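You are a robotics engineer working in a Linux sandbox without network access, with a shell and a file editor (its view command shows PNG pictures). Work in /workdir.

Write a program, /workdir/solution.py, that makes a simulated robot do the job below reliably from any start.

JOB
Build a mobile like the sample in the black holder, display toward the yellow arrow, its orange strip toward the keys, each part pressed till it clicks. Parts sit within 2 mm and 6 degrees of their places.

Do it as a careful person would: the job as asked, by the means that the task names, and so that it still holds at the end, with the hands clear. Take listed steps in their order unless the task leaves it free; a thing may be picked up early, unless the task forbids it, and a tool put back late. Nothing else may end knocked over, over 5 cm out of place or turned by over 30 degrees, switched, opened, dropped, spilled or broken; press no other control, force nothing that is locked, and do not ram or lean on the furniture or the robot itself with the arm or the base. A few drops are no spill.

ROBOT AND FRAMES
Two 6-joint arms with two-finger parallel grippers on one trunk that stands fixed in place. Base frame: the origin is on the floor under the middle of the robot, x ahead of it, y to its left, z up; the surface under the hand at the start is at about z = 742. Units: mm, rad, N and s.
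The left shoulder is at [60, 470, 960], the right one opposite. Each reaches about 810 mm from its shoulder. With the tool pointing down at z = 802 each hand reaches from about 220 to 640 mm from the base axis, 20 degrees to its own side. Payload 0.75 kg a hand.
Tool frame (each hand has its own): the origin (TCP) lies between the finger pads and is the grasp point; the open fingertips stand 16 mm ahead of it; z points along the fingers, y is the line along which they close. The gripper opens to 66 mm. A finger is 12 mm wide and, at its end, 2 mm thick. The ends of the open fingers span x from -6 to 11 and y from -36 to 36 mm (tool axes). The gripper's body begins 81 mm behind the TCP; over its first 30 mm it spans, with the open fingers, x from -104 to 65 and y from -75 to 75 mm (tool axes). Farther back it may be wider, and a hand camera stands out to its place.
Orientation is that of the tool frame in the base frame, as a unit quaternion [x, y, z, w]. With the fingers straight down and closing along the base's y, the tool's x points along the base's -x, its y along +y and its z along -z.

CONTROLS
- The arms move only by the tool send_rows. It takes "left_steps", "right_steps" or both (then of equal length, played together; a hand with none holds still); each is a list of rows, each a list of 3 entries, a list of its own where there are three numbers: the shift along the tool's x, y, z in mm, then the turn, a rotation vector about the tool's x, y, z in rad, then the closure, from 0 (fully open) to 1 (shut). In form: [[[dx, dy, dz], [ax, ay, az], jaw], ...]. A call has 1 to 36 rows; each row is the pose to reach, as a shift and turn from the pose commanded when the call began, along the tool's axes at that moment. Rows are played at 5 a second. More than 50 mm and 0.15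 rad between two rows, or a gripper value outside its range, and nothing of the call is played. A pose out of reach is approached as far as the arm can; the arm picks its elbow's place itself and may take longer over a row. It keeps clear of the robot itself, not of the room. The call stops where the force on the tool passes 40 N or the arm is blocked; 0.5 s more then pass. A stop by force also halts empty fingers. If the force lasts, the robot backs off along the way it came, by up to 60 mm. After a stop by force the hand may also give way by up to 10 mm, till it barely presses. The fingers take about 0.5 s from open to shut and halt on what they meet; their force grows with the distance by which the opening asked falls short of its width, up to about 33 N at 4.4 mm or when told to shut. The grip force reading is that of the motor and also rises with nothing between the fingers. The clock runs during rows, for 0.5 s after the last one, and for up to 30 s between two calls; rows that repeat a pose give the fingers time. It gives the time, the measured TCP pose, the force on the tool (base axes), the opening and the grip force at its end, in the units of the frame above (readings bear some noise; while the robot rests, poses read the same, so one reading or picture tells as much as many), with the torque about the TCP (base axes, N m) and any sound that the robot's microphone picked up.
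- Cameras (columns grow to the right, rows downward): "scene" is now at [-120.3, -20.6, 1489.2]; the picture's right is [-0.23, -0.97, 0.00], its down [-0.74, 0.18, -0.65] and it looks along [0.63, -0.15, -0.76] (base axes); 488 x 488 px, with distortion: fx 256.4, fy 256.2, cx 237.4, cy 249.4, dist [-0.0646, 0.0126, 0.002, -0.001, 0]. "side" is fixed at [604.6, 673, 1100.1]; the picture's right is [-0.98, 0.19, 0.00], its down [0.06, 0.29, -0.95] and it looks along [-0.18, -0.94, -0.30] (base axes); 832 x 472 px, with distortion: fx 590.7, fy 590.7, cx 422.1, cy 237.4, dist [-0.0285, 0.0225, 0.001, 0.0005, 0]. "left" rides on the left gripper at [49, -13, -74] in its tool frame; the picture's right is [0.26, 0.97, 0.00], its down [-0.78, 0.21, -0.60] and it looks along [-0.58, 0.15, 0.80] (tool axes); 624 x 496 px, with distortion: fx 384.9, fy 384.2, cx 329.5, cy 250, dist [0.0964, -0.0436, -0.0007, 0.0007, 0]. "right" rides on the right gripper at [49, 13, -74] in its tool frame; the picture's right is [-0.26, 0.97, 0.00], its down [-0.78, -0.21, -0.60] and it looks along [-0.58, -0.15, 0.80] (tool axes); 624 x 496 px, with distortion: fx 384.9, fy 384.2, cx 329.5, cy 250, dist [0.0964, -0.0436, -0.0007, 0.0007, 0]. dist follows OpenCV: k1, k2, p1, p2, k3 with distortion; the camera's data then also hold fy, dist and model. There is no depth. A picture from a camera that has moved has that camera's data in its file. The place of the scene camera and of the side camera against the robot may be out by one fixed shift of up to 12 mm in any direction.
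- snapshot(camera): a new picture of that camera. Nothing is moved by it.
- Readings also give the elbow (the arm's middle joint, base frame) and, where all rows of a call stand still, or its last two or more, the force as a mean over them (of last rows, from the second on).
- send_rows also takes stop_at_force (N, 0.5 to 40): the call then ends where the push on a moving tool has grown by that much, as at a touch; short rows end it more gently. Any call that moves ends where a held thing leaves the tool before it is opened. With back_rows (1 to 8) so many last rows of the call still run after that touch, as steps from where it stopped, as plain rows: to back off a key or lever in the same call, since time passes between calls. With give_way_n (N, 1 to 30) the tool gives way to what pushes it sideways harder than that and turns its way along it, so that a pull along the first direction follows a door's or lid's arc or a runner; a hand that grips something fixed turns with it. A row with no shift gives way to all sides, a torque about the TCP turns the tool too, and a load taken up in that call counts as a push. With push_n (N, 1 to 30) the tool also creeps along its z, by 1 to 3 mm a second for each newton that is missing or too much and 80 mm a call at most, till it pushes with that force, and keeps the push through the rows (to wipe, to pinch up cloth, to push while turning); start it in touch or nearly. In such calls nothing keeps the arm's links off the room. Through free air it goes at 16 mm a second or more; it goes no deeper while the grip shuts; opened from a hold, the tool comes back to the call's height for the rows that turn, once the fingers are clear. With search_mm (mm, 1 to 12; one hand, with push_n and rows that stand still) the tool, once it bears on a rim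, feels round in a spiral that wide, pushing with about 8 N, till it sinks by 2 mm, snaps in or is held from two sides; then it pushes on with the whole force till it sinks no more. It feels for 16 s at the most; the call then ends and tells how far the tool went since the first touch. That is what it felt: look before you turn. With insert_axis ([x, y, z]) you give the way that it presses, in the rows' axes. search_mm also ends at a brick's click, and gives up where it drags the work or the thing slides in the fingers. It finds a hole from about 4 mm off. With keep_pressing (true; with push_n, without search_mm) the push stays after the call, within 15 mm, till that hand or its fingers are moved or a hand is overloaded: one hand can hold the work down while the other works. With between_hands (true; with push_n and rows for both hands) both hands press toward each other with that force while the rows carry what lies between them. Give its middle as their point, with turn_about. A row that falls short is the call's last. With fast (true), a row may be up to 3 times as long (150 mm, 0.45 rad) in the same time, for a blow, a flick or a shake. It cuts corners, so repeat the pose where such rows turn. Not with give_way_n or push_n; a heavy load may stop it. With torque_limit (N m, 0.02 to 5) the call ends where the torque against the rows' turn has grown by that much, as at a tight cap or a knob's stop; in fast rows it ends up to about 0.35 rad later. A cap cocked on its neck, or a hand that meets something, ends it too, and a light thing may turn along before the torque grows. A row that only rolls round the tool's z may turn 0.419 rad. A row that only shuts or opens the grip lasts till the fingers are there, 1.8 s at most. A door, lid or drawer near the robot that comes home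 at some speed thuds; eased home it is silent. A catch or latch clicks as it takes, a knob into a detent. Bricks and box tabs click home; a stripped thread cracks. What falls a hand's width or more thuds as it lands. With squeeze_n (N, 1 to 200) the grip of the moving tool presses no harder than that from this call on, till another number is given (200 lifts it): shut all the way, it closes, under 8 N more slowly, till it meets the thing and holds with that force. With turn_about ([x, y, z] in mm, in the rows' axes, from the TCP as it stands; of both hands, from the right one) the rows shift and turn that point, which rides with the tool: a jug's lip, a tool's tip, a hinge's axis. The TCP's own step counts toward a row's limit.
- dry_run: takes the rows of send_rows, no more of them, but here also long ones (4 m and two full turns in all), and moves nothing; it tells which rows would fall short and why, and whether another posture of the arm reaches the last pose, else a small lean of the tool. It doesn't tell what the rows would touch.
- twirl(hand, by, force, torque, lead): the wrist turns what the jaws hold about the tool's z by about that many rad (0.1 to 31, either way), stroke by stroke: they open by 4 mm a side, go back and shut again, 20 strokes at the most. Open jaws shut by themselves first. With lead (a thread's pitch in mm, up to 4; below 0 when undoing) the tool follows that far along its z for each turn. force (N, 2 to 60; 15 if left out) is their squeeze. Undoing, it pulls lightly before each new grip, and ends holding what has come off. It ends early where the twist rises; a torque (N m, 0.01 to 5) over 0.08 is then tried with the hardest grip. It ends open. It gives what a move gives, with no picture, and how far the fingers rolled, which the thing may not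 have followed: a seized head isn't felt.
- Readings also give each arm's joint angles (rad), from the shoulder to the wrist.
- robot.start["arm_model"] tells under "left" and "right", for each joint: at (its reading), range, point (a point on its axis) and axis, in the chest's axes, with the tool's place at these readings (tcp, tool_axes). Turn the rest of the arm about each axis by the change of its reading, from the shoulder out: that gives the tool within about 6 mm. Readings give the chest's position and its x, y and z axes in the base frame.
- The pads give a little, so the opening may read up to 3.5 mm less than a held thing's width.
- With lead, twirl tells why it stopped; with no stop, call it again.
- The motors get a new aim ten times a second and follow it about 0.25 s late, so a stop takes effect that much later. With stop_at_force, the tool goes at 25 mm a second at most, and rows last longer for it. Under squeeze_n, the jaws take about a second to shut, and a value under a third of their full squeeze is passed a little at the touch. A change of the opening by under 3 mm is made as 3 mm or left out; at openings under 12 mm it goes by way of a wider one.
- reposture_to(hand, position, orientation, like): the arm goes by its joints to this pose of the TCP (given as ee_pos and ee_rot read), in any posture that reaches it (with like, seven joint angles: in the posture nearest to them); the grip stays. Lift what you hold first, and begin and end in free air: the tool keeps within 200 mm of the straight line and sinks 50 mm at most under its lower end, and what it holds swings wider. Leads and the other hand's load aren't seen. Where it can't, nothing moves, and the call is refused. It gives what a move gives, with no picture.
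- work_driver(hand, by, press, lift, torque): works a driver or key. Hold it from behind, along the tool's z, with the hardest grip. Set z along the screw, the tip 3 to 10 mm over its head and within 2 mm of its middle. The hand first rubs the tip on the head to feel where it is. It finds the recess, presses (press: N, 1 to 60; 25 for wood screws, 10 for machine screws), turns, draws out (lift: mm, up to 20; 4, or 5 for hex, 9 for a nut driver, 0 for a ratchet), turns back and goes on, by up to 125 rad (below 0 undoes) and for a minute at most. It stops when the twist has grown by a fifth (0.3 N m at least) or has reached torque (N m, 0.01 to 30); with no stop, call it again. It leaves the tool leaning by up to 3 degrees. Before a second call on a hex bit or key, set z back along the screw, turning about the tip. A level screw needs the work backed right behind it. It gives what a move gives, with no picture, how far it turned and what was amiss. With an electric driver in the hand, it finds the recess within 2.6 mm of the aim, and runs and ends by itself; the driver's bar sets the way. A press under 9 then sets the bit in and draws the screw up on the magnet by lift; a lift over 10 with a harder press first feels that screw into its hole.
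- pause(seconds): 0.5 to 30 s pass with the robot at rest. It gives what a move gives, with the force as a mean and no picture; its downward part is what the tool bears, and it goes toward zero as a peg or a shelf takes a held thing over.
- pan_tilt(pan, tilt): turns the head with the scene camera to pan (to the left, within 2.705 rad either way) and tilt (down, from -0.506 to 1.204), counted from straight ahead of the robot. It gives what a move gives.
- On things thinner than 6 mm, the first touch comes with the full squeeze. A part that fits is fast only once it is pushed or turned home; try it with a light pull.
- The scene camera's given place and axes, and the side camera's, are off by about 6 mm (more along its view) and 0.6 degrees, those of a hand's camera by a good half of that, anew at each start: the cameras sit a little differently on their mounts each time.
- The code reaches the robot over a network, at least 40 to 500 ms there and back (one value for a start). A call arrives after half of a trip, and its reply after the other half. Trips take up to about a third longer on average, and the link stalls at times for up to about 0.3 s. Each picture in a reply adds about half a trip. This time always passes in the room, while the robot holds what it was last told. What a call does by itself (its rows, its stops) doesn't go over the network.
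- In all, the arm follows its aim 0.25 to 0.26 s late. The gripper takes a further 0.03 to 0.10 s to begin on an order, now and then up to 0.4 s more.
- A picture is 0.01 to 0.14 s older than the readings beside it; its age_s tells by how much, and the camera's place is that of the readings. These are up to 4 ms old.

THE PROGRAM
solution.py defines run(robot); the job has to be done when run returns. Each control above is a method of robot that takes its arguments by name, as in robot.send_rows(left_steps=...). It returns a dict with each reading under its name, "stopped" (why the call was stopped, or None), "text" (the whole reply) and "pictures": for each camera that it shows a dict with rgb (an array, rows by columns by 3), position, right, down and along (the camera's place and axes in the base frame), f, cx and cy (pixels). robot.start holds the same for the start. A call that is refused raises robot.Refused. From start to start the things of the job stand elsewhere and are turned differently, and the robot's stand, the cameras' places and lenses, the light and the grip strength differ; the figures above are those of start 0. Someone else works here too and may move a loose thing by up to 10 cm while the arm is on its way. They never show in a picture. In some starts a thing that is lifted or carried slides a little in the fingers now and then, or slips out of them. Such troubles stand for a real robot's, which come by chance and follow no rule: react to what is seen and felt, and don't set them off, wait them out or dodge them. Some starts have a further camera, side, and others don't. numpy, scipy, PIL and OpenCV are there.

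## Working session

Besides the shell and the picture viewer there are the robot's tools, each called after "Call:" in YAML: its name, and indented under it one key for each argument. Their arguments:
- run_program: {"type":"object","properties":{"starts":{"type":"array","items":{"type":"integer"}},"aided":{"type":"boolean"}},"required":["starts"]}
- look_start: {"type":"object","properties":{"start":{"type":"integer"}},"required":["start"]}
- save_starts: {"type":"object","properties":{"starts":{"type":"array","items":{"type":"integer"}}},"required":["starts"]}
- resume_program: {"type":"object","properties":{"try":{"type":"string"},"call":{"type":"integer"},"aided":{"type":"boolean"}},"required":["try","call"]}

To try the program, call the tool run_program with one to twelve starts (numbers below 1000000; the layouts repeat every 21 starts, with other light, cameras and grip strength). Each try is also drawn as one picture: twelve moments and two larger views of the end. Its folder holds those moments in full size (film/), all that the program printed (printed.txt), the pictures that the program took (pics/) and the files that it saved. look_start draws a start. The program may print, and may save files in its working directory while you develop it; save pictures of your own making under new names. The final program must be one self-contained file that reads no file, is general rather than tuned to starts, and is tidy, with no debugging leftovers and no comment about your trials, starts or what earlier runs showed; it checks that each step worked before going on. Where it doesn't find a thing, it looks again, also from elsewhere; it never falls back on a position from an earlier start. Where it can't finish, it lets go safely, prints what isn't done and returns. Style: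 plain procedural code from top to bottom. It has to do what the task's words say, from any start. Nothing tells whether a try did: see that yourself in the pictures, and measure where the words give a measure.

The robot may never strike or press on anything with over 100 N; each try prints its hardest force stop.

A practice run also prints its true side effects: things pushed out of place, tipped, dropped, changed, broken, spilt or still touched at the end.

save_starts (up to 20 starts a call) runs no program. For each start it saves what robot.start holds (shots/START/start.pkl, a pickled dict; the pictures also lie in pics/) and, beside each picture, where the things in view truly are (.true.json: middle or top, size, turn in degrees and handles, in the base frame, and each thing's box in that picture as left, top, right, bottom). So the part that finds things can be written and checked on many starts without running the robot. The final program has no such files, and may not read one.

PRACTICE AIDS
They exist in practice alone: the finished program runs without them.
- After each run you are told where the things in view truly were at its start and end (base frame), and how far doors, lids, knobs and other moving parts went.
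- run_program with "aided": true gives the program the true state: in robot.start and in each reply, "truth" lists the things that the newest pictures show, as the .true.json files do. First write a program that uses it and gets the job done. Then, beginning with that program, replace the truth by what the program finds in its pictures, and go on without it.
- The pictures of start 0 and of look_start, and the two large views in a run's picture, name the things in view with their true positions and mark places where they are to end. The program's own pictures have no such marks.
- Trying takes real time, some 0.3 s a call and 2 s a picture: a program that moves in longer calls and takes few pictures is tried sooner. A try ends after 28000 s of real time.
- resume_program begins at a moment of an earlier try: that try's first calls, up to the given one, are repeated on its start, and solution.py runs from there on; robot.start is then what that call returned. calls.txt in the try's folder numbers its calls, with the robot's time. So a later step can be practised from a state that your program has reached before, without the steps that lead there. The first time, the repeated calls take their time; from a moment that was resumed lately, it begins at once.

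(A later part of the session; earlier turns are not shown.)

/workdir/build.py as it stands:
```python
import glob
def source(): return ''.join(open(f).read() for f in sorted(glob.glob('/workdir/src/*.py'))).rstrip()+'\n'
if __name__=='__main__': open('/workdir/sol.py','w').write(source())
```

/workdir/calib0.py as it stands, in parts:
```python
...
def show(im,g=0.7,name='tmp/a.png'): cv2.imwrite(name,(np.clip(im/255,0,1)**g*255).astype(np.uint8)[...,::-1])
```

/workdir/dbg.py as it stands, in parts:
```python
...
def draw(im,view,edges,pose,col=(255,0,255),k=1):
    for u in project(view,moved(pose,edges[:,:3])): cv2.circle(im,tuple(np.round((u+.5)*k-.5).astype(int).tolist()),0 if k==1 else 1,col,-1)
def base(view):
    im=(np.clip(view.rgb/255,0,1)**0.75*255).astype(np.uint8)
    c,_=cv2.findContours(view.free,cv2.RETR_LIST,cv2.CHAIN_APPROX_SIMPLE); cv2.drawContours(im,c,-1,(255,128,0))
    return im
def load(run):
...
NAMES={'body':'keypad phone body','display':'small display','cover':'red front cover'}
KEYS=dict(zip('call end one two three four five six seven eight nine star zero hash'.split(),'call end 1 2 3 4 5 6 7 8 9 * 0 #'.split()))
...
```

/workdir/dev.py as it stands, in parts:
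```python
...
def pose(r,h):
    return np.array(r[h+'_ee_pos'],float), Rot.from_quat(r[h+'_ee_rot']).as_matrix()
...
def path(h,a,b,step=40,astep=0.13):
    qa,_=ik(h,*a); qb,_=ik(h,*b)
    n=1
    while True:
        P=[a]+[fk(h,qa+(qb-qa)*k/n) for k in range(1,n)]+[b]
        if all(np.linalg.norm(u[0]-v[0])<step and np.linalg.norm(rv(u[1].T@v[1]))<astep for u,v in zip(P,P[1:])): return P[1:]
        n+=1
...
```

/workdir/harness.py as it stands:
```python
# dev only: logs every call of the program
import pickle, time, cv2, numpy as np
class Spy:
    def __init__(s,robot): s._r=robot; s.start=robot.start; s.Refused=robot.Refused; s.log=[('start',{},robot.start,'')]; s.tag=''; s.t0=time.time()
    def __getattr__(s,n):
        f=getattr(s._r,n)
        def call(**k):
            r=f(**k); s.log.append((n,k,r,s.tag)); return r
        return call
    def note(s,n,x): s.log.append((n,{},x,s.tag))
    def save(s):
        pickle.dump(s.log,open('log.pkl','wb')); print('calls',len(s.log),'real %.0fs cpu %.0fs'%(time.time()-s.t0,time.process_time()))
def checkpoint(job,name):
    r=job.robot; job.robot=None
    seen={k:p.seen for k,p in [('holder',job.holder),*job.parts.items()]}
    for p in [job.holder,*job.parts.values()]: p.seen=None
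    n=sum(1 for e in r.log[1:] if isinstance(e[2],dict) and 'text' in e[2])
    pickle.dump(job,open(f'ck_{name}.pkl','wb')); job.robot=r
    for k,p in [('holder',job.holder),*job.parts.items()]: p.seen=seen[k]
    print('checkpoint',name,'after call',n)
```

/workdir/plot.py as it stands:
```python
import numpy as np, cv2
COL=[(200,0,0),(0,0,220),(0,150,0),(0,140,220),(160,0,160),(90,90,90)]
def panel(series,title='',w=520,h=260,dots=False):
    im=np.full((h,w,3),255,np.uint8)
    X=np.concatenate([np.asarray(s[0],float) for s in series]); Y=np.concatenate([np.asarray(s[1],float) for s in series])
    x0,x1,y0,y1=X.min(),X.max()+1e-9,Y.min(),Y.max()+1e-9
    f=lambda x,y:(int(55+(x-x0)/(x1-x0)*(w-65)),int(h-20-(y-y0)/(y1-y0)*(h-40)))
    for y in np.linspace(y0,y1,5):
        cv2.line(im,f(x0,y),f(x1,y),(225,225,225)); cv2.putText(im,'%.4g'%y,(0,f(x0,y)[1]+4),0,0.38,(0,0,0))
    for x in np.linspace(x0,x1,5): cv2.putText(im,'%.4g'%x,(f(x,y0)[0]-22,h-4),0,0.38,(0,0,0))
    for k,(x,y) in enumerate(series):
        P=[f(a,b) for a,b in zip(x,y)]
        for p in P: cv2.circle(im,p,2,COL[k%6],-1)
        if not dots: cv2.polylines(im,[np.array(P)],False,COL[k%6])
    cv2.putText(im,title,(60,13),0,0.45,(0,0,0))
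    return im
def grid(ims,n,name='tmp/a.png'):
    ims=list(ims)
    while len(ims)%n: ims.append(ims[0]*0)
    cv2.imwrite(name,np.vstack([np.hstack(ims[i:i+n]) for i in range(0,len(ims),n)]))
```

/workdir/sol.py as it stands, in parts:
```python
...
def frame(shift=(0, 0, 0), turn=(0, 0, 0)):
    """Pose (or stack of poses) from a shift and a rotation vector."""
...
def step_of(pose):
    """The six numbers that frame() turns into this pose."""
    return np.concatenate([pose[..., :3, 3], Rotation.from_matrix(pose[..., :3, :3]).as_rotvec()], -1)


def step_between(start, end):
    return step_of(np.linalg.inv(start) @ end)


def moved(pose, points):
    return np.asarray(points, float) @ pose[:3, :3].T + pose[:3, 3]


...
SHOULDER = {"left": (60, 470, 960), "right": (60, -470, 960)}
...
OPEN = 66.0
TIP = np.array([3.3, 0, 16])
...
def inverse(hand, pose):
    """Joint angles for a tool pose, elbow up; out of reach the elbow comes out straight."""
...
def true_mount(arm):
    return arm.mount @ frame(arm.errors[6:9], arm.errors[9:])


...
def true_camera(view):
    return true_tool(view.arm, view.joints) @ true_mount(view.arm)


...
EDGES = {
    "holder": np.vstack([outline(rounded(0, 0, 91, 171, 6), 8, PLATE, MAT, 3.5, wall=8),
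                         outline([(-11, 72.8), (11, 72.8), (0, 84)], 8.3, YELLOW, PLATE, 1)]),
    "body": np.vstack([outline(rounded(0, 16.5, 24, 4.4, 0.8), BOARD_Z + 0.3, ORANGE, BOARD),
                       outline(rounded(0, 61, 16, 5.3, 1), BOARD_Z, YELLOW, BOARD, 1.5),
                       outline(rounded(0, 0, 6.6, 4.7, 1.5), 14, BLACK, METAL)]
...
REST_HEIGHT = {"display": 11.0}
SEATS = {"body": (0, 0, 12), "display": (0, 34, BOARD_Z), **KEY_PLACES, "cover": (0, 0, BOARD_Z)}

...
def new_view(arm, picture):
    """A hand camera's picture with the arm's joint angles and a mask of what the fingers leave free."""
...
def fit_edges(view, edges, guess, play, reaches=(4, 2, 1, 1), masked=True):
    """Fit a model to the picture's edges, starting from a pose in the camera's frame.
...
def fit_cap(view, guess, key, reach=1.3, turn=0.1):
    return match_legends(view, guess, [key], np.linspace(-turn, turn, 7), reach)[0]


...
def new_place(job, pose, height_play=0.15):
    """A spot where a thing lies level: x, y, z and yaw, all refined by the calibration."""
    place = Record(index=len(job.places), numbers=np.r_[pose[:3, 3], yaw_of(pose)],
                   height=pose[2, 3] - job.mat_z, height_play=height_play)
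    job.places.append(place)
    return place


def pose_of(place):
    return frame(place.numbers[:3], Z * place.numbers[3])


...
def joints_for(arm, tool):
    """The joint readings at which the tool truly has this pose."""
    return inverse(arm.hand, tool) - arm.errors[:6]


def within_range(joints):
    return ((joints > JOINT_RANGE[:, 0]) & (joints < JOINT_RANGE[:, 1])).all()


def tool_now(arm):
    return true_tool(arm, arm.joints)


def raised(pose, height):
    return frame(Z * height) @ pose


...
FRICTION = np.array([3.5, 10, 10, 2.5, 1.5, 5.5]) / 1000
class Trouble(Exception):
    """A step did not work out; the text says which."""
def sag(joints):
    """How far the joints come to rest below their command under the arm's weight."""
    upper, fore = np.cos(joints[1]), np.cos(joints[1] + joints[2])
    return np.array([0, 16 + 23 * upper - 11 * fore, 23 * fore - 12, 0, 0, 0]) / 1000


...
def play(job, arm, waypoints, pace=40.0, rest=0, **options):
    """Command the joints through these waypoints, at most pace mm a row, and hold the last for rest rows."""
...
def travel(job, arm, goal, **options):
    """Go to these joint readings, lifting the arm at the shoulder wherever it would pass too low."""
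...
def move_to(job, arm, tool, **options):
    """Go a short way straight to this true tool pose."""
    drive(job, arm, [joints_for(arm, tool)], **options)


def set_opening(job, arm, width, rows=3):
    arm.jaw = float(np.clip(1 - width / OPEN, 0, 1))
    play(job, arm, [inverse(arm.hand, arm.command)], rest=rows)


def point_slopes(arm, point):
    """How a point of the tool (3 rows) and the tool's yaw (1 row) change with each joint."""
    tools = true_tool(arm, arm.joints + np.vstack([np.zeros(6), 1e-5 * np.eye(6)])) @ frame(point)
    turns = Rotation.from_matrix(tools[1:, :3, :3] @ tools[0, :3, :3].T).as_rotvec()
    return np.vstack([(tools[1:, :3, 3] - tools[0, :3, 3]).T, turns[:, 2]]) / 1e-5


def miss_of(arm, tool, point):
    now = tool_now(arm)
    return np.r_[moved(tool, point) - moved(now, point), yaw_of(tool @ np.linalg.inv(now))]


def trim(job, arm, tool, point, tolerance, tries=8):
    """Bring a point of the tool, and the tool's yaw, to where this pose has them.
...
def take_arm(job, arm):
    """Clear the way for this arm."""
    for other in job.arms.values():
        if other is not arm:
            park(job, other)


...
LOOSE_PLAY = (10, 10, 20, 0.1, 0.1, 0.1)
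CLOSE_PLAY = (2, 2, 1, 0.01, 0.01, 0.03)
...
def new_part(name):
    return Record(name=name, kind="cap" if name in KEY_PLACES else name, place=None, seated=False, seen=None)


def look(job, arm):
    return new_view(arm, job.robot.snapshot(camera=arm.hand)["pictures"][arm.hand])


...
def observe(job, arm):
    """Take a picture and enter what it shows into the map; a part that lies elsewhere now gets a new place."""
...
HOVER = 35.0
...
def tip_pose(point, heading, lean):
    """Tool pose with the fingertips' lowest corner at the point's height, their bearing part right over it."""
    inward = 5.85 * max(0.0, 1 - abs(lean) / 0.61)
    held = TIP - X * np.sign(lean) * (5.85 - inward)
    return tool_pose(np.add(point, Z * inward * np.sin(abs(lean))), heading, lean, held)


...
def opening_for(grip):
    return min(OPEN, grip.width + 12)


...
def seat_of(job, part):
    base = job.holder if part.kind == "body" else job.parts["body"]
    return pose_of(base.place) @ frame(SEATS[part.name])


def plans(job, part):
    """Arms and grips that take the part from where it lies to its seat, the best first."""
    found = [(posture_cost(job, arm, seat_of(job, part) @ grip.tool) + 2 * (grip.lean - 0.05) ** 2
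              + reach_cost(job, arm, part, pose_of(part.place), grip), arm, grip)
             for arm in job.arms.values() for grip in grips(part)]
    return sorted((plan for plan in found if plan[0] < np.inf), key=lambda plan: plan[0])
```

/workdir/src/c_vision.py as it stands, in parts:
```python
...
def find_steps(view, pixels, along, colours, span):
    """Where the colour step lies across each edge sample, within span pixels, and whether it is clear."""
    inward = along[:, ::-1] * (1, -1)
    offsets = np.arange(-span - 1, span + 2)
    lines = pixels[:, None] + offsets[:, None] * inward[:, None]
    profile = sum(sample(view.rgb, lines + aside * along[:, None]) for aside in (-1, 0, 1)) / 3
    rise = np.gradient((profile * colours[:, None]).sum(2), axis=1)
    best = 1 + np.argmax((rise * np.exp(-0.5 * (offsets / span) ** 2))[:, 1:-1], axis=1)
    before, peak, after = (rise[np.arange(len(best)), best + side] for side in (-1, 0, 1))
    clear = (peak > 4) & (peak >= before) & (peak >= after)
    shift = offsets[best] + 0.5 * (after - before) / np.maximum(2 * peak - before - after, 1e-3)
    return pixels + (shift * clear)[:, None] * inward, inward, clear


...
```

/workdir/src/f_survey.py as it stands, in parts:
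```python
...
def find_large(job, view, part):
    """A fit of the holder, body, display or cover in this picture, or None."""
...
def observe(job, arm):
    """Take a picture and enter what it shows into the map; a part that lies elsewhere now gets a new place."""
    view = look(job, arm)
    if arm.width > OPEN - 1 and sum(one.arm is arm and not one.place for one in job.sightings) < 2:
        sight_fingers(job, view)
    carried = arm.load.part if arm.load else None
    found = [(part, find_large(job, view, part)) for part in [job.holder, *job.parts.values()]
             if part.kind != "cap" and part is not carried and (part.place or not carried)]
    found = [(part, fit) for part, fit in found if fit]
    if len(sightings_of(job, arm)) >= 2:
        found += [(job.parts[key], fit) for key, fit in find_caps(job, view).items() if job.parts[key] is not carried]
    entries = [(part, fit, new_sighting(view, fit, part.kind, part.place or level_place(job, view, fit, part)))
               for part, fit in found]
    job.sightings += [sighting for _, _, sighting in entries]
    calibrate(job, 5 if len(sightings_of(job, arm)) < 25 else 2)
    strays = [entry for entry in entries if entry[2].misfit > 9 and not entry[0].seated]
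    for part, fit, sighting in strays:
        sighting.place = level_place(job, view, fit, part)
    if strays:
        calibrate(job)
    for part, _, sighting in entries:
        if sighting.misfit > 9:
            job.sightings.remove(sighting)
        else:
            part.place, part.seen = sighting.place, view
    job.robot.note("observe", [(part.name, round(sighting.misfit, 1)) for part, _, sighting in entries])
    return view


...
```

```bash
cd /workdir && ls shots | tr '\n' ' '; ls shots/0 shots/0/pics; python - <<'E'
import json,glob
f=glob.glob('/workdir/shots/0/pics/*scene*.true.json')[0]
print(open(f).read()[:900])
for s in range(21):
    names={}
    for f in glob.glob(f'/workdir/shots/{s}/pics/*.true.json'):
        d=json.load(open(f))
        for t in (d if isinstance(d,list) else d.get('things',[])): names[t['name']]=t
    print(s,len(names),end='; ')
E
```

```text
0 1 10 11 12 13 14 15 16 17 18 19 2 20 3 4 5 6 7 8 9 shots/0:
pics
start.pkl

shots/0/pics:
000_left.json
000_left.png
000_left.true.json
000_right.json
000_right.png
000_right.true.json
000_scene.json
000_scene.png
000_scene.true.json
000_side.json
000_side.png
000_side.true.json
{"time_s": 0.0, "things": [{"name": "keypad phone body", "centre": [438.0, 146.0, 749.0], "size": [58.0, 132.0, 14.0], "yaw": -51.0, "tilt": 0, "foot_top_z": [742.0, 756.0], "box": [135, 260, 171, 290]}, {"name": "small display", "centre": [618.0, 91.0, 755.0], "size": [46.0, 40.0, 4.0], "yaw": -74.0, "tilt": 0, "foot_top_z": [753.0, 757.0], "box": [160, 229, 173, 239]}, {"name": "call keycap", "centre": [353.0, 1.0, 745.0], "size": [15.0, 11.0, 7.0], "yaw": 52.0, "tilt": 0, "foot_top_z": [742.0, 749.0]}, {"name": "end keycap", "centre": [517.0, -417.0, 745.0], "size": [15.0, 11.0, 7.0], "yaw": 163.0, "tilt":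 0, "foot_top_z": [742.0, 749.0]}, {"name": "one keycap", "centre": [426.0, -372.0, 745.0], "size": [15.0, 11.0, 7.0], "yaw": -48.0, "tilt": 0, "foot_top_z": [742.0, 749.0]}, {"name": "two keycap", "centre": [627.0, -231.0, 745.0], "size": [15.0, 11.0, 7.0], "yaw": -168.0, "tilt": 0,
0 16; 1 16; 2 16; 3 16; 4 16; 5 16; 6 16; 7 16; 8 16; 9 16; 10 16; 11 16; 12 16; 13 16; 14 16; 15 16; 16 16; 17 16; 18 16; 19 16; 20 16; 
```

```bash
cd /workdir && cat > t19.py <<'E'
from dbg import *
import json,glob
def truth(s):
    T={}
    for f in glob.glob(f'/workdir/shots/{s}/pics/*.true.json'):
        for t in json.load(open(f))['things']: T[t['name']]=t
    return T
def short(n):
    for k,v in NAMES.items():
        if v==n: return k
    return KEYS[n.split()[0]]
if __name__=='__main__':
  for s in range(21):
    T=truth(s); out=[]
    for n,t in T.items():
        k=short(n); part=new_part(k)
        P=frame((*t['centre'][:2],t['foot_top_z'][0]),Z*np.radians(t['yaw']))
        best=(99,)
        for hand in SHOULDER:
            for h in ((np.pi/2,-np.pi/2) if k in('body','cover') else (0,np.pi/2,np.pi,-np.pi/2)):
                for l in range(-60,61,2):
                    j=inverse(hand,P@tip_pose(Z*3,h,np.radians(l)))
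                    if within_range(j) and abs(l)<best[0]: best=(abs(l),l,hand[0])
        d=min(np.hypot(P[0,3]-60,P[1,3]-y) for y in (470,-470))
        if best[0]>22: out.append(f"{k}({P[0,3]:.0f},{P[1,3]:.0f}) d{d:.0f} {best[0]}")
    print(s,'missing',set(SEATS)-{short(n) for n in T},out)
E
OPENBLAS_NUM_THREADS=1 python t19.py
```

```text
0 missing {'cover'} ['display(618,91) d675 34']
1 missing {'cover'} ['0(585,46) d675 28']
2 missing {'cover'} ['8(605,44) d692 32']
3 missing {'cover'} ['6(588,15) d697 36', '7(679,-134) d704 48']
4 missing {'cover'} ['8(632,30) d722 42', '*(613,-62) d687 28']
5 missing {'cover'} ['display(634,70) d700 46', '8(612,-91) d670 26']
6 missing {'cover'} []
7 missing {'cover'} []
8 missing {'cover'} []
9 missing {'cover'} ['2(569,38) d668 24']
10 missing {'cover'} []
11 missing {'9'} ['3(619,83) d680 28']
12 missing {'cover'} ['3(602,-47) d688 28']
13 missing {'cover'} []
14 missing {'cover'} ['4(573,-41) d669 32']
15 missing {'8'} ['4(564,27) d671 36', '7(657,-185) d662 32']
16 missing {'end'} ['*(596,-3) d711 38']
17 missing {'cover'} []
18 missing {'cover'} ['4(566,-53) d656 26', '6(611,-74) d679 32', '#(710,-198) d705 52']
19 missing {'cover'} []
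20 missing {'cover'} []
```

```bash
cd /workdir
cat >> src/g_assemble.py <<'E'
# ---------------------------------------------------------------- handling

COMPLIANCE = np.array([3.0, 2.5, 3.5, 12, 12, 12]) * 1e-6


def push(job, arm, point, forces, rest=1):
    """Bear down with a point of the tool that is in touch, through these forces (N), a row each."""
    torques = -point_slopes(arm, point)[2]
    rest_at = arm.joints - sag(arm.joints)
    arm.way = np.clip(torques / 100, -1, 1)
    play(job, arm, [rest_at + arm.way * FRICTION + COMPLIANCE * torques * force for force in forces], rest=rest)


def pick(job, part, arm, grip):
    take_arm(job, arm)
    arm.jaw = 0.0
    travel(job, arm, joints_for(arm, raised(pose_of(part.place) @ grip.tool, HOVER)), rest=2)
    view = observe(job, arm)
    if part.seen is not view:
        raise Trouble("not seen")
    tool = pose_of(part.place) @ grip.tool
    arm.jaw = 1 - opening_for(grip) / OPEN
    move_to(job, arm, raised(tool, 8), pace=12, rest=1)
    trim(job, arm, tool, TIP, (1, 1, 0.35, 0.02))
    set_opening(job, arm, 0, 4)
    held = np.linalg.inv(tool_now(arm)) @ pose_of(part.place)
    arm.load = Record(part=part, pose=held)


E
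cat > solution.py <<'E'
import sys
sys.path.insert(0,'/workdir')
from sol import *
from harness import *
np.set_printoptions(precision=2,suppress=True,linewidth=170)
def st(job,arm,tag):
    r=job.reply; print(tag,'tip',moved(tool_now(arm),TIP),'w',arm.width,'gf',r[arm.hand+'_gripper_force'],'F',r[arm.hand+'_ft_force'],[l for l in r['text'].split('\n') if 'ound' in l or 'click' in l or 'hear' in l])
def run(robot):
    robot=Spy(robot); job=pickle.load(open('/workdir/runs/011_start3/ck_survey.pkl','rb')); job.robot=robot
    try:
        part=job.parts['body']; _,arm,grip=plans(job,part)[0]
        robot.tag='pick'; pick(job,part,arm,grip); st(job,arm,'gripped'); print(job.reply['text'])
        print('held',step_of(grip.tool@arm.load.pose))
        look(job,arm)
        move_to(job,arm,raised(tool_now(arm),30),pace=12,rest=1); st(job,arm,'lifted')
        v=look(job,arm); fit=fit_edges(v,EDGES['body'],np.linalg.inv(true_mount(arm))@arm.load.pose,(2,2,2,.05,.05,.05),(3,2,1,1))
        print('inhand',fit.share,step_between(arm.load.pose,true_mount(arm)@fit.pose)*[1,1,1,57,57,57])
        arm.load.pose=true_mount(arm)@fit.pose
        tool=seat_of(job,part)@np.linalg.inv(arm.load.pose); c=arm.load.pose[:3,3]
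        robot.tag='place'; travel(job,arm,joints_for(arm,raised(tool,30)),rest=1); look(job,arm)
        move_to(job,arm,raised(tool,17),pace=12,rest=1); print(trim(job,arm,raised(tool,13),c,(.4,.4,1,.004)),miss_of(arm,tool,c)); look(job,arm)
        checkpoint(job,'over')
        for h in (10,7,4,2,0,-2,-4):
            move_to(job,arm,raised(tool,h),pace=3,rest=1); st(job,arm,h); print('   ',miss_of(arm,tool,c))
        look(job,arm)
        push(job,arm,c,(5,10,15)); st(job,arm,'push15');print('   ',miss_of(arm,tool,c))
        push(job,arm,c,(20,25)); st(job,arm,'push25');print('   ',miss_of(arm,tool,c))
        push(job,arm,c,(10,0)); set_opening(job,arm,OPEN); arm.load=None; look(job,arm)
        move_to(job,arm,raised(tool_now(arm),40),pace=12,rest=1); v=look(job,arm)
        fit=fit_edges(v,EDGES['body'],np.linalg.inv(true_camera(v))@seat_of(job,part),(3,3,5,.05,.05,.05),(4,2,1,1))
        print('seat',fit.share,step_between(seat_of(job,part),true_camera(v)@fit.pose)*[1,1,1,57,57,57])
        checkpoint(job,'body')
    finally: robot.save()
E
python build.py
```

```text
(no output)
```

Call:
resume_program:
  try: "011_start3"
  call: 89
  aided: true

```text
start 3: the program ran to its end; ended at 313 s after 39 calls; force stops 0; side effects: none; picture: runs/012_start3/film.png
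truly, at the start (base frame, mm): keypad phone body middle [273.0, 49.0, 749.0], turned -29.0 degrees; small display middle [429.0, 181.0, 755.0], turned -79.0 degrees; call keycap middle [415.0, -85.0, 745.0], turned -59.0 degrees; end keycap middle [325.0, -49.0, 745.0], turned -16.0 degrees; one keycap middle [539.0, 38.0, 745.0], turned 74.0 degrees; two keycap middle [296.0, -67.0, 745.0], turned -39.0 degrees; three keycap middle [559.0, -143.0, 745.0], turned 60.0 degrees; four keycap middle [540.0, -330.0, 745.0], turned 51.0 degrees; five keycap middle [607.0, -256.0, 745.0], turned -57.0 degrees; six keycap middle [588.0, 15.0, 745.0], turned -107.0 degrees; seven keycap middle [679.0, -134.0, 745.0], turned -9.0 degrees; eight keycap middle [389.0, -104.0, 745.0], turned -77.0 degrees; nine keycap middle [465.0, -225.0, 745.0], turned 127.0 degrees; star keycap middle [535.0, -240.0, 745.0], turned 44.0 degrees; zero keycap middle [515.0, -67.0, 745.0], turned -102.0 degrees; hash keycap middle [520.0, -151.0, 745.0], turned -29.0 degrees
truly, at the end (base frame, mm): keypad phone body middle [431.0, 36.0, 763.0], turned -45.0 degrees; small display middle [429.0, 181.0, 755.0], turned -79.0 degrees; call keycap middle [415.0, -85.0, 745.0], turned -59.0 degrees; end keycap middle [325.0, -49.0, 745.0], turned -16.0 degrees; one keycap middle [539.0, 38.0, 745.0], turned 74.0 degrees; two keycap middle [296.0, -67.0, 745.0], turned -39.0 degrees; three keycap middle [559.0, -143.0, 745.0], turned 60.0 degrees; four keycap middle [540.0, -330.0, 745.0], turned 51.0 degrees; five keycap middle [607.0, -256.0, 745.0], turned -57.0 degrees; six keycap middle [588.0, 15.0, 745.0], turned -107.0 degrees; seven keycap middle [679.0, -134.0, 745.0], turned -9.0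 degrees; eight keycap middle [389.0, -104.0, 745.0], turned -77.0 degrees; nine keycap middle [465.0, -225.0, 745.0], turned 127.0 degrees; star keycap middle [535.0, -240.0, 745.0], turned 44.0 degrees; zero keycap middle [515.0, -67.0, 745.0], turned -102.0 degrees; hash keycap middle [520.0, -151.0, 745.0], turned -29.0 degrees
gripped tip [271.62  47.26 744.63] w 57.0 gf 32.3 F [1.6, -2.5, 0.1] []
clock: 279.2
left_ee_pos: [273.0, 50.4, 759.4]
left_ee_rot: [-0.458, 0.884, -0.057, -0.08]
left_ft_force: [1.6, -2.5, 0.1]
left_mean force: [1.79, -2.51, -0.42]
left_ft_torque: [-0.08, 0.05, -0.02]
left_width: 57.0
left_gripper_force: 32.3
left_joint angles: [1.03, 0.658, 0.0, 1.67, 0.255, 0.724, 1.801]
left_elbow: [178.9, 272.0, 1161.0]
right_ee_pos: [331.9, -399.1, 1005.9]
right_ee_rot: [0.004, 1.0, 0.003, -0.006]
right_ft_force: [1.8, 0.7, -0.2]
right_mean force: [1.81, 0.56, 0.15]
right_ft_torque: [0.0, -0.01, 0.05]
right_width: 66.1
right_gripper_force: 0.1
right_joint angles: [0.248, -0.232, 0.0, 2.004, 0.01, 1.381, 0.251]
right_elbow: [48.8, -472.9, 1265.9]
left joints allow a turn about the tool's z of: [4.887, -1.222]
chest position: [-0.1, 0.1, 959.9]
chest axes: [[1.0, 0.0, 0.0], [0.0, 1.0, 0.0], [0.0, 0.0, 1.0]]
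head pan, tilt: [0.073, 1.068]
held [-0.62  0.43 -0.5   0.01 -0.    0.  ]
lifted tip [272.1   48.1  774.42] w 57.0 gf 32.9 F [0.3, 0.7, -3.8] []
inhand 0.8580645161290322 [ 0.27  0.33  0.36 -0.04  0.07 -0.07]
True [  0.25   0.24 -13.24  -0.  ]
checkpoint over after call 24
10 tip [426.8   35.21 766.04] w 57.0 gf 33.1 F [-2.9, 3.4, 0.3] []
    [ 1.82 -1.32 -9.75  0.  ]
7 tip [428.74  32.82 765.36] w 57.0 gf 32.8 F [-6.6, 6.6, 0.3] []
    [-0.14  1.11 -9.06  0.  ]
4 tip [428.89  32.93 762.15] w 57.0 gf 33.0 F [1.8, -2.1, 0.7] []
    [-0.3   1.   -5.85  0.  ]
2 tip [430.19  32.99 761.31] w 57.0 gf 33.3 F [-3.9, 2.7, 0.1] []
    [-1.59  0.93 -5.02  0.  ]
0 tip [428.97  33.73 758.07] w 57.0 gf 32.4 F [0.8, -1.1, 4.1] []
    [-0.36  0.18 -1.77 -0.  ]
-2 tip [429.61  33.36 757.88] w 57.0 gf 33.4 F [0.7, 1.6, 5.2] []
    [-0.99  0.55 -1.58  0.  ]
-4 tip [429.41  33.49 757.99] w 57.0 gf 33.0 F [-4.3, 3.5, 5.1] []
    [-0.81  0.44 -1.68 -0.  ]
push15 tip [429.24  33.67 758.  ] w 57.0 gf 32.9 F [6.1, -5.5, 11.3] []
    [-0.63  0.27 -1.69 -0.  ]
push25 tip [428.83  34.07 757.7 ] w 57.0 gf 32.9 F [2.0, -3.1, 16.6] []
    [-0.23 -0.14 -1.39 -0.  ]
seat 0.9759036144578314 [-0.36  0.53  1.67 -0.13  0.36 -0.03]
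checkpoint body after call 39
calls 54 real 58s cpu 2s
```

```bash
cd /workdir && ls runs/012_start3/pics | grep png; cat > show.py <<'E'
import sys,glob,cv2,numpy as np
run=sys.argv[1]; fs=sorted(glob.glob(f'/workdir/runs/{run}/pics/*.png'))
fs=[f for f in fs if not f.split('/')[-1].startswith('000') and ('left' in f or 'right' in f)]
sel=eval('fs['+sys.argv[2]+']') if ':' in sys.argv[2] else [fs[int(i)] for i in sys.argv[2].split(',')]
crop=eval(sys.argv[3]) if len(sys.argv)>3 else (0,0,624,496); k=float(sys.argv[4]) if len(sys.argv)>4 else 1; n=int(sys.argv[5]) if len(sys.argv)>5 else 3
ims=[]
for f in sel:
    im=cv2.imread(f)[crop[1]:crop[3],crop[0]:crop[2]]; im=((im/255)**0.75*255).astype(np.uint8)
    im=cv2.resize(im,None,fx=k,fy=k,interpolation=cv2.INTER_CUBIC if k>1 else cv2.INTER_AREA); cv2.putText(im,f.split('/')[-1][:-4],(3,14),0,.45,(0,255,255)); ims.append(im)
from plot import grid; grid(ims,n,'/workdir/tmp/a.png'); print(len(fs))
E
python show.py 012_start3 1,2,3,4,6,7 "(0,0,624,496)" 0.9 3; grep -c . runs/012_start3/calls.txt; python - <<'E'
import pickle
L=pickle.load(open('/workdir/runs/012_start3/log.pkl','rb'))
ks=set()
for n,k,r,t in L:
    if isinstance(r,dict): ks|=set(r)
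print(ks)
E
```

```text
117_right.png
121_left.png
131_left.png
133_left.png
135_left.png
143_left.png
152_left.png
157_left.png
159_left.png
9
128
{'stopped', 'left_ee_rot', 'chest position', 'right_mean force', 'arm_model', 'right_ee_pos', 'left_mean force', 'left_ft_torque', 'pictures', 'chest axes', 'right_width', 'right_ft_force', 'right_ee_rot', 'left_elbow', 'taken', 'head pan, tilt', 'truth', 'right_elbow', 'left_ee_pos', 'right_ft_torque', "right joints allow a turn about the tool's z of", 'right_joint angles', 'left_joint angles', 'left_gripper_force', 'text', 'left_ft_force', 'left_width', "left joints allow a turn about the tool's z of", 'clock', 'right_gripper_force'}
```

View /workdir/tmp/a.png

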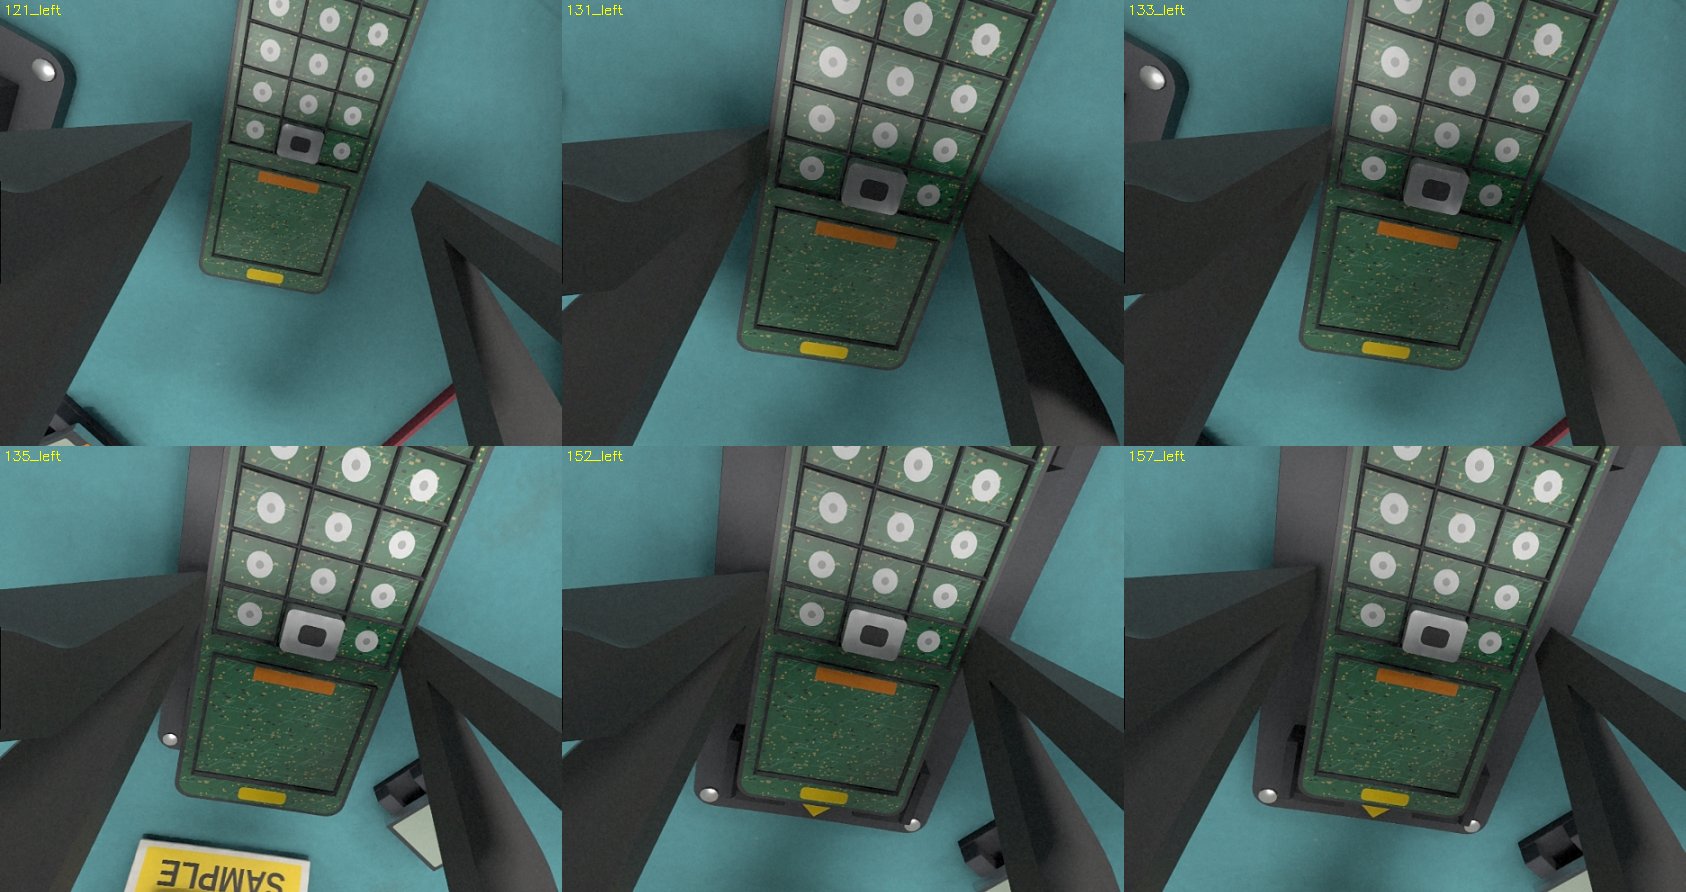

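```bash
cd /workdir && sed -i 's/"body": (0, 0, 12)/"body": (0, 0, 14)/' src/b_models.py
cat > exp.py <<'E'
import sys
sys.path.insert(0,'/workdir')
from sol import *
from harness import *
np.set_printoptions(precision=2,suppress=True,linewidth=170)
DEG=np.array([1,1,1,57.3,57.3,57.3])
STD=('clock','left','right','chest','head')
def extra(r): return [l for l in r['text'].split('\n') if not l.startswith(STD)]
def st(job,arm,tag,ref=None):
    r=job.reply; tip=moved(tool_now(arm),TIP) if ref is None else -miss_of(arm,*ref)[:3]
    print(tag,tip,'w',arm.width,'F',r[arm.hand+'_ft_force'],extra(r))
def resume(robot,path):
    robot=Spy(robot); job=pickle.load(open('/workdir/runs/'+path,'rb')); job.robot=robot; return robot,job
def measure(job,arm,part,dz=0):
    v=look(job,arm); S=seat_of(job,part)
    if part.kind=='cap':
        m=fit_cap(v,raised(S,dz),part.name,3.5,0.25); print('  seat',part.name,'%.2f'%m.score,step_between(S,m.pose)*DEG); return m.pose
    fit=fit_edges(v,EDGES[part.kind],np.linalg.inv(true_camera(v))@S,(3,3,3,.08,.08,.08),(4,2,1,1))
    print('  seat',part.name,'%.2f'%fit.share,step_between(S,true_camera(v)@fit.pose)*DEG); return true_camera(v)@fit.pose
E
cat > solution.py <<'E'
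import sys
sys.path.insert(0,'/workdir')
from exp import *
def run(robot):
    robot,job=resume(robot,'012_start3/ck_body.pkl')
    try:
        b=job.parts['body']; b.place=new_place(job,seat_of(job,b),1.0); b.seated=True
        observe(job,job.arms['left']); print(b.place.numbers,job.mat_z)
        part=job.parts['display']; _,arm,grip=plans(job,part)[0]; print(arm.hand,grip.heading,grip.lean)
        robot.tag='pick'; pick(job,part,arm,grip); st(job,arm,'gripped')
        print('held',step_of(grip.tool@arm.load.pose))
        move_to(job,arm,raised(tool_now(arm),30),pace=12,rest=1); st(job,arm,'lifted')
        v=look(job,arm); fit=fit_edges(v,EDGES['display'],np.linalg.inv(true_mount(arm))@arm.load.pose,(2,2,2,.05,.05,.05),(3,2,1,1))
        print('inhand',fit.share,step_between(arm.load.pose,true_mount(arm)@fit.pose)*DEG)
        arm.load.pose=true_mount(arm)@fit.pose
        tool=seat_of(job,part)@np.linalg.inv(arm.load.pose); c=arm.load.pose[:3,3]; ref=(tool,c)
        robot.tag='place'; travel(job,arm,joints_for(arm,raised(tool,25)),rest=1); look(job,arm)
        move_to(job,arm,raised(tool,7),pace=12,rest=1); print(trim(job,arm,raised(tool,3.5),c,(.3,.3,.7,.006))); st(job,arm,'trimmed',ref); look(job,arm)
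        checkpoint(job,'over')
        for h in (0,-2):
            move_to(job,arm,raised(tool,h),pace=3,rest=1); st(job,arm,h,ref)
        look(job,arm)
        push(job,arm,c,(3,6)); st(job,arm,'push6',ref)
        push(job,arm,c,(3,0)); set_opening(job,arm,grip.width+8); arm.load=None
        arm.jaw=0; move_to(job,arm,raised(tool_now(arm),30),pace=12,rest=1); measure(job,arm,part)
        T=seat_of(job,part)@tip_pose(Z*4,grip.heading,grip.lean); ref=(T,TIP); arm.jaw=1.0
        move_to(job,arm,raised(T,6),pace=12,rest=3); st(job,arm,'above',ref)
        move_to(job,arm,raised(T,-1),pace=3,rest=1); st(job,arm,'touch',ref)
        for f in (5,10,15,20,25,30):
            push(job,arm,TIP,(f,)); st(job,arm,'push%d'%f,ref)
        move_to(job,arm,raised(T,10),pace=12); arm.jaw=0; move_to(job,arm,raised(T,35),pace=12,rest=2); measure(job,arm,part)
        checkpoint(job,'display')
    finally: robot.save()
E
python build.py
```

```text
(no output)
```

Call:
resume_program:
  try: "012_start3"
  call: 128
  aided: true

```text
start 3: the program crashed; ended at 321 s after 4 calls; force stops 0; side effects: none; picture: runs/013_start3/film.png
truly, at the start (base frame, mm): keypad phone body middle [273.0, 49.0, 749.0], turned -29.0 degrees; small display middle [429.0, 181.0, 755.0], turned -79.0 degrees; call keycap middle [415.0, -85.0, 745.0], turned -59.0 degrees; end keycap middle [325.0, -49.0, 745.0], turned -16.0 degrees; one keycap middle [539.0, 38.0, 745.0], turned 74.0 degrees; two keycap middle [296.0, -67.0, 745.0], turned -39.0 degrees; three keycap middle [559.0, -143.0, 745.0], turned 60.0 degrees; four keycap middle [540.0, -330.0, 745.0], turned 51.0 degrees; five keycap middle [607.0, -256.0, 745.0], turned -57.0 degrees; six keycap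 middle [588.0, 15.0, 745.0], turned -107.0 degrees; seven keycap middle [679.0, -134.0, 745.0], turned -9.0 degrees; eight keycap middle [389.0, -104.0, 745.0], turned -77.0 degrees; nine keycap middle [465.0, -225.0, 745.0], turned 127.0 degrees; star keycap middle [535.0, -240.0, 745.0], turned 44.0 degrees; zero keycap middle [515.0, -67.0, 745.0], turned -102.0 degrees; hash keycap middle [520.0, -151.0, 745.0], turned -29.0 degrees
truly, at the end (base frame, mm): keypad phone body middle [431.0, 36.0, 763.0], turned -45.0 degrees; small display middle [429.0, 181.0, 755.0], turned -79.0 degrees; call keycap middle [415.0, -85.0, 745.0], turned -59.0 degrees; end keycap middle [325.0, -49.0, 745.0], turned -16.0 degrees; one keycap middle [539.0, 38.0, 745.0], turned 74.0 degrees; two keycap middle [296.0, -67.0, 745.0], turned -39.0 degrees; three keycap middle [559.0, -143.0, 745.0], turned 60.0 degrees; four keycap middle [540.0, -330.0, 745.0], turned 51.0 degrees; five keycap middle [607.0, -256.0, 745.0], turned -57.0 degrees; six keycap middle [588.0, 15.0, 745.0], turned -107.0 degrees; seven keycap middle [679.0, -134.0, 745.0], turned -9.0 degrees; eight keycap middle [389.0, -104.0, 745.0], turned -77.0 degrees; nine keycap middle [465.0, -225.0, 745.0], turned 127.0 degrees; star keycap middle [535.0, -240.0, 745.0], turned 44.0 degrees; zero keycap middle [515.0, -67.0, 745.0], turned -102.0 degrees; hash keycap middle [520.0, -151.0, 745.0], turned -29.0 degrees
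[430.33  36.74 754.83  -0.78] 741.1483380375225
left 3.141592653589793 -0.13962634015954636
calls 7 real 9s cpu 3s
Traceback (most recent call last):
  File "solution.py", line 10, in run
    robot.tag='pick'; pick(job,part,arm,grip); st(job,arm,'gripped')
                      ~~~~^^^^^^^^^^^^^^^^^^^
  File "/workdir/sol.py", line 1015, in pick
    raise Trouble("not seen")
sol.Trouble: not seen
```

```bash
cd /workdir && python show.py 013_start3 -2,-1 "(0,0,624,496)" 1 2; python - <<'E'
import pickle
L=pickle.load(open('/workdir/runs/013_start3/log.pkl','rb'))
for n,k,r,t in L:
    if n=='observe': print(r)
E
```

```text
3
[('body', np.float64(0.7))]
[('holder', np.float64(8.3)), ('body', np.float64(1.5))]
```

View /workdir/tmp/a.png

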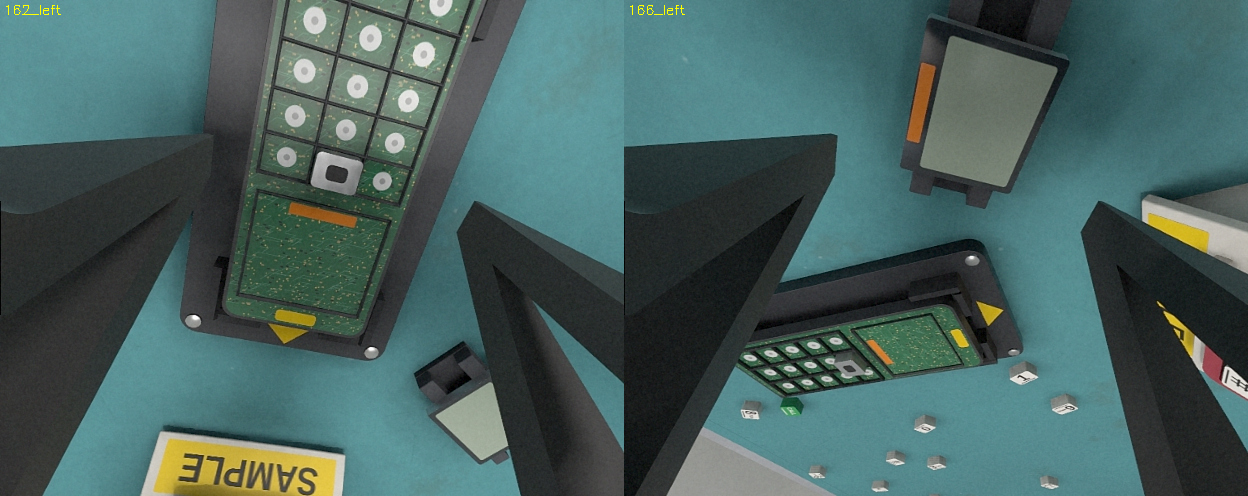

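```bash
cd /workdir && cat >> dbg.py <<'E'
def views(run,job):
    L=pickle.load(open(f'/workdir/runs/{run}/log.pkl','rb')); last=L[0][2]; out=[]
    for n,k,r,tag in L:
        if not isinstance(r,dict): continue
        if 'left_width' in r: last=r
        if n=='snapshot' and k['camera'] in job.arms:
            arm=job.arms[k['camera']]; arm.width=last.get(k['camera']+'_width',66); v=new_view(arm,r['pictures'][k['camera']]); v.tag=tag; v.width=arm.width; out.append(v)
    return out
def ck(path): 
    job=pickle.load(open('/workdir/runs/'+path,'rb')); job.robot=Record(note=lambda *a:None); return job
DEG=np.array([1,1,1,57.3,57.3,57.3])
def drawfit(v,edges,fit,k=2):
    im=cv2.resize(base(v),None,fx=k,fy=k); e=edges[fit.used]
    draw(im,v,e[fit.agree],fit.pose,(0,255,0),k); draw(im,v,e[~fit.agree],fit.pose,(255,0,0),k); return im[...,::-1].copy()
E
cat > t20.py <<'E'
from dbg import *
job=ck('012_start3/ck_body.pkl'); v=views('013_start3',job)[-1]
p=job.parts['display']; g=np.linalg.inv(true_camera(v))@pose_of(p.place); E=EDGES['display']
f=fit_edges(v,E,g,CLOSE_PLAY,(2,1,1)); print(f.share,step_between(g,f.pose)*DEG,f.bloom)
f=fit_edges(v,E,g,LOOSE_PLAY,(4,2,1,1)); print(f.share,step_between(g,f.pose)*DEG,f.bloom); print(f.miss)
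grid([drawfit(v,E,f,3)[0:700,750:1400]],1)
E
OPENBLAS_NUM_THREADS=1 python t20.py
```

```text
0.7631578947368421 [ 0.35  0.75 -0.36 -0.1   0.1   0.03] 0.5686853136328518
0.7631578947368421 [ 0.33  0.74 -0.33 -0.19  0.14  0.02] 0.5535522961978003
[ 0.23 -0.51 -0.12 -0.51 -0.11 -0.08 -0.51 -0.03 -0.06 -0.51 -0.09 -0.52 -0.52 -0.04 -0.52 -0.04 -0.06  0.12 -0.02 -0.04 -0.52 -0.08 -0.52 -0.04 -0.1  -0.53 -0.16  0.28
 -0.07 -0.15 -0.16 -0.15 -0.06 -0.17 -0.08 -0.03 -0.13 -0.14 -0.53 -0.06 -0.54 -0.07 -0.15 -0.13 -0.55 -0.14 -0.55  0.13  0.27 -0.54 -0.05  0.04  0.06 -0.1  -0.14 -0.55
 -0.1  -0.16 -0.56 -0.12 -0.2  -0.25 -0.13 -0.15 -0.28 -0.21 -0.1  -0.12 -0.26 -0.27 -0.14 -0.17 -0.25 -0.27  0.05  0.21 -0.1  -0.07 -0.05 -0.1  -0.14 -0.04 -0.53 -0.11
 -0.1  -0.53 -0.53 -0.04 -0.1  -0.07  0.04 -0.54 -0.13 -0.09 -0.55  0.43  0.15  0.14  0.08  0.07 -0.08 -0.55 -0.55  0.05  0.05  0.08 -0.56 -0.56 -0.56 -0.56  0.08 -0.56
 -0.56 -0.56  0.11  0.16  0.14 -0.57  0.07  0.23  0.5   0.51  0.5   0.62  0.44  0.27  0.15  0.11  0.22  0.23  0.24  0.24  0.19  0.18  0.14  0.12  0.2   0.13 -0.55  0.08
  0.11  0.19  0.11  0.16  0.13 -0.56 -0.56 -0.56  0.36  0.24  0.22  0.27]
```

View /workdir/tmp/a.png

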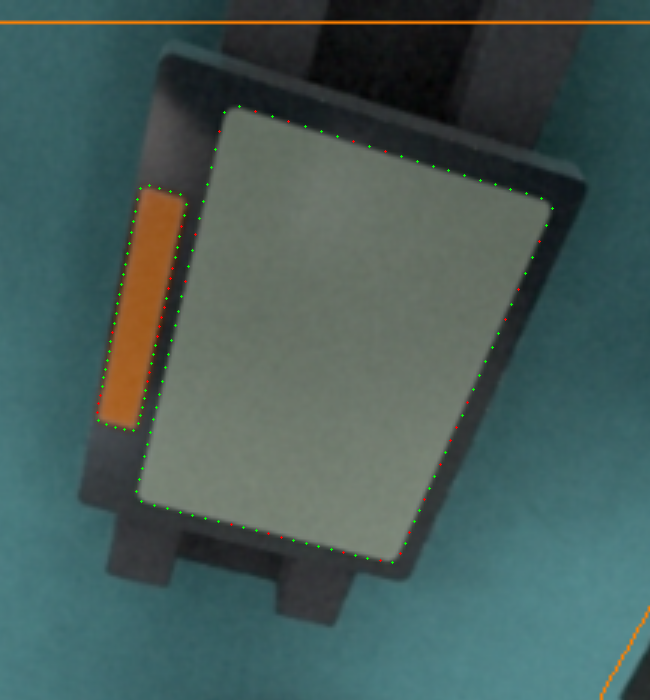

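```bash
cd /workdir && python - <<'E'
s=open('src/c_vision.py').read()
old=s[s.index("    best = 1 + np.argmax((rise * np.exp"):s.index("    shift = offsets[best]")]
new='''    crests = rise * (rise >= np.roll(rise, 1, 1)) * (rise >= np.roll(rise, -1, 1))
    best = 1 + np.argmax((crests * np.exp(-0.5 * (offsets / span) ** 2))[:, 1:-1], axis=1)
    before, peak, after = (rise[np.arange(len(best)), best + side] for side in (-1, 0, 1))
    clear = crests[np.arange(len(best)), best] > 4
'''
open('src/c_vision.py','w').write(s.replace(old,new))
s=open('src/f_survey.py').read()
s=s.replace('''    found = [(part, find_large(job, view, part)) for part in [job.holder, *job.parts.values()]
             if part.kind != "cap" and part is not carried and (part.place or not carried)]
''','''    hidden = [carried, job.holder if job.parts["body"].seated else None]
    found = [(part, find_large(job, view, part)) for part in [job.holder, *job.parts.values()]
             if part.kind != "cap" and not any(part is one for one in hidden) and (part.place or not carried)]
''')
open('src/f_survey.py','w').write(s)
E
OPENBLAS_NUM_THREADS=1 python t20.py | head -2
```

```text
1.0 [ 0.34  0.75 -0.35 -0.12  0.1   0.02] 0.5642757243043265
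1.0 [ 0.34  0.74 -0.34 -0.21  0.14  0.01] 0.553858927238268
```

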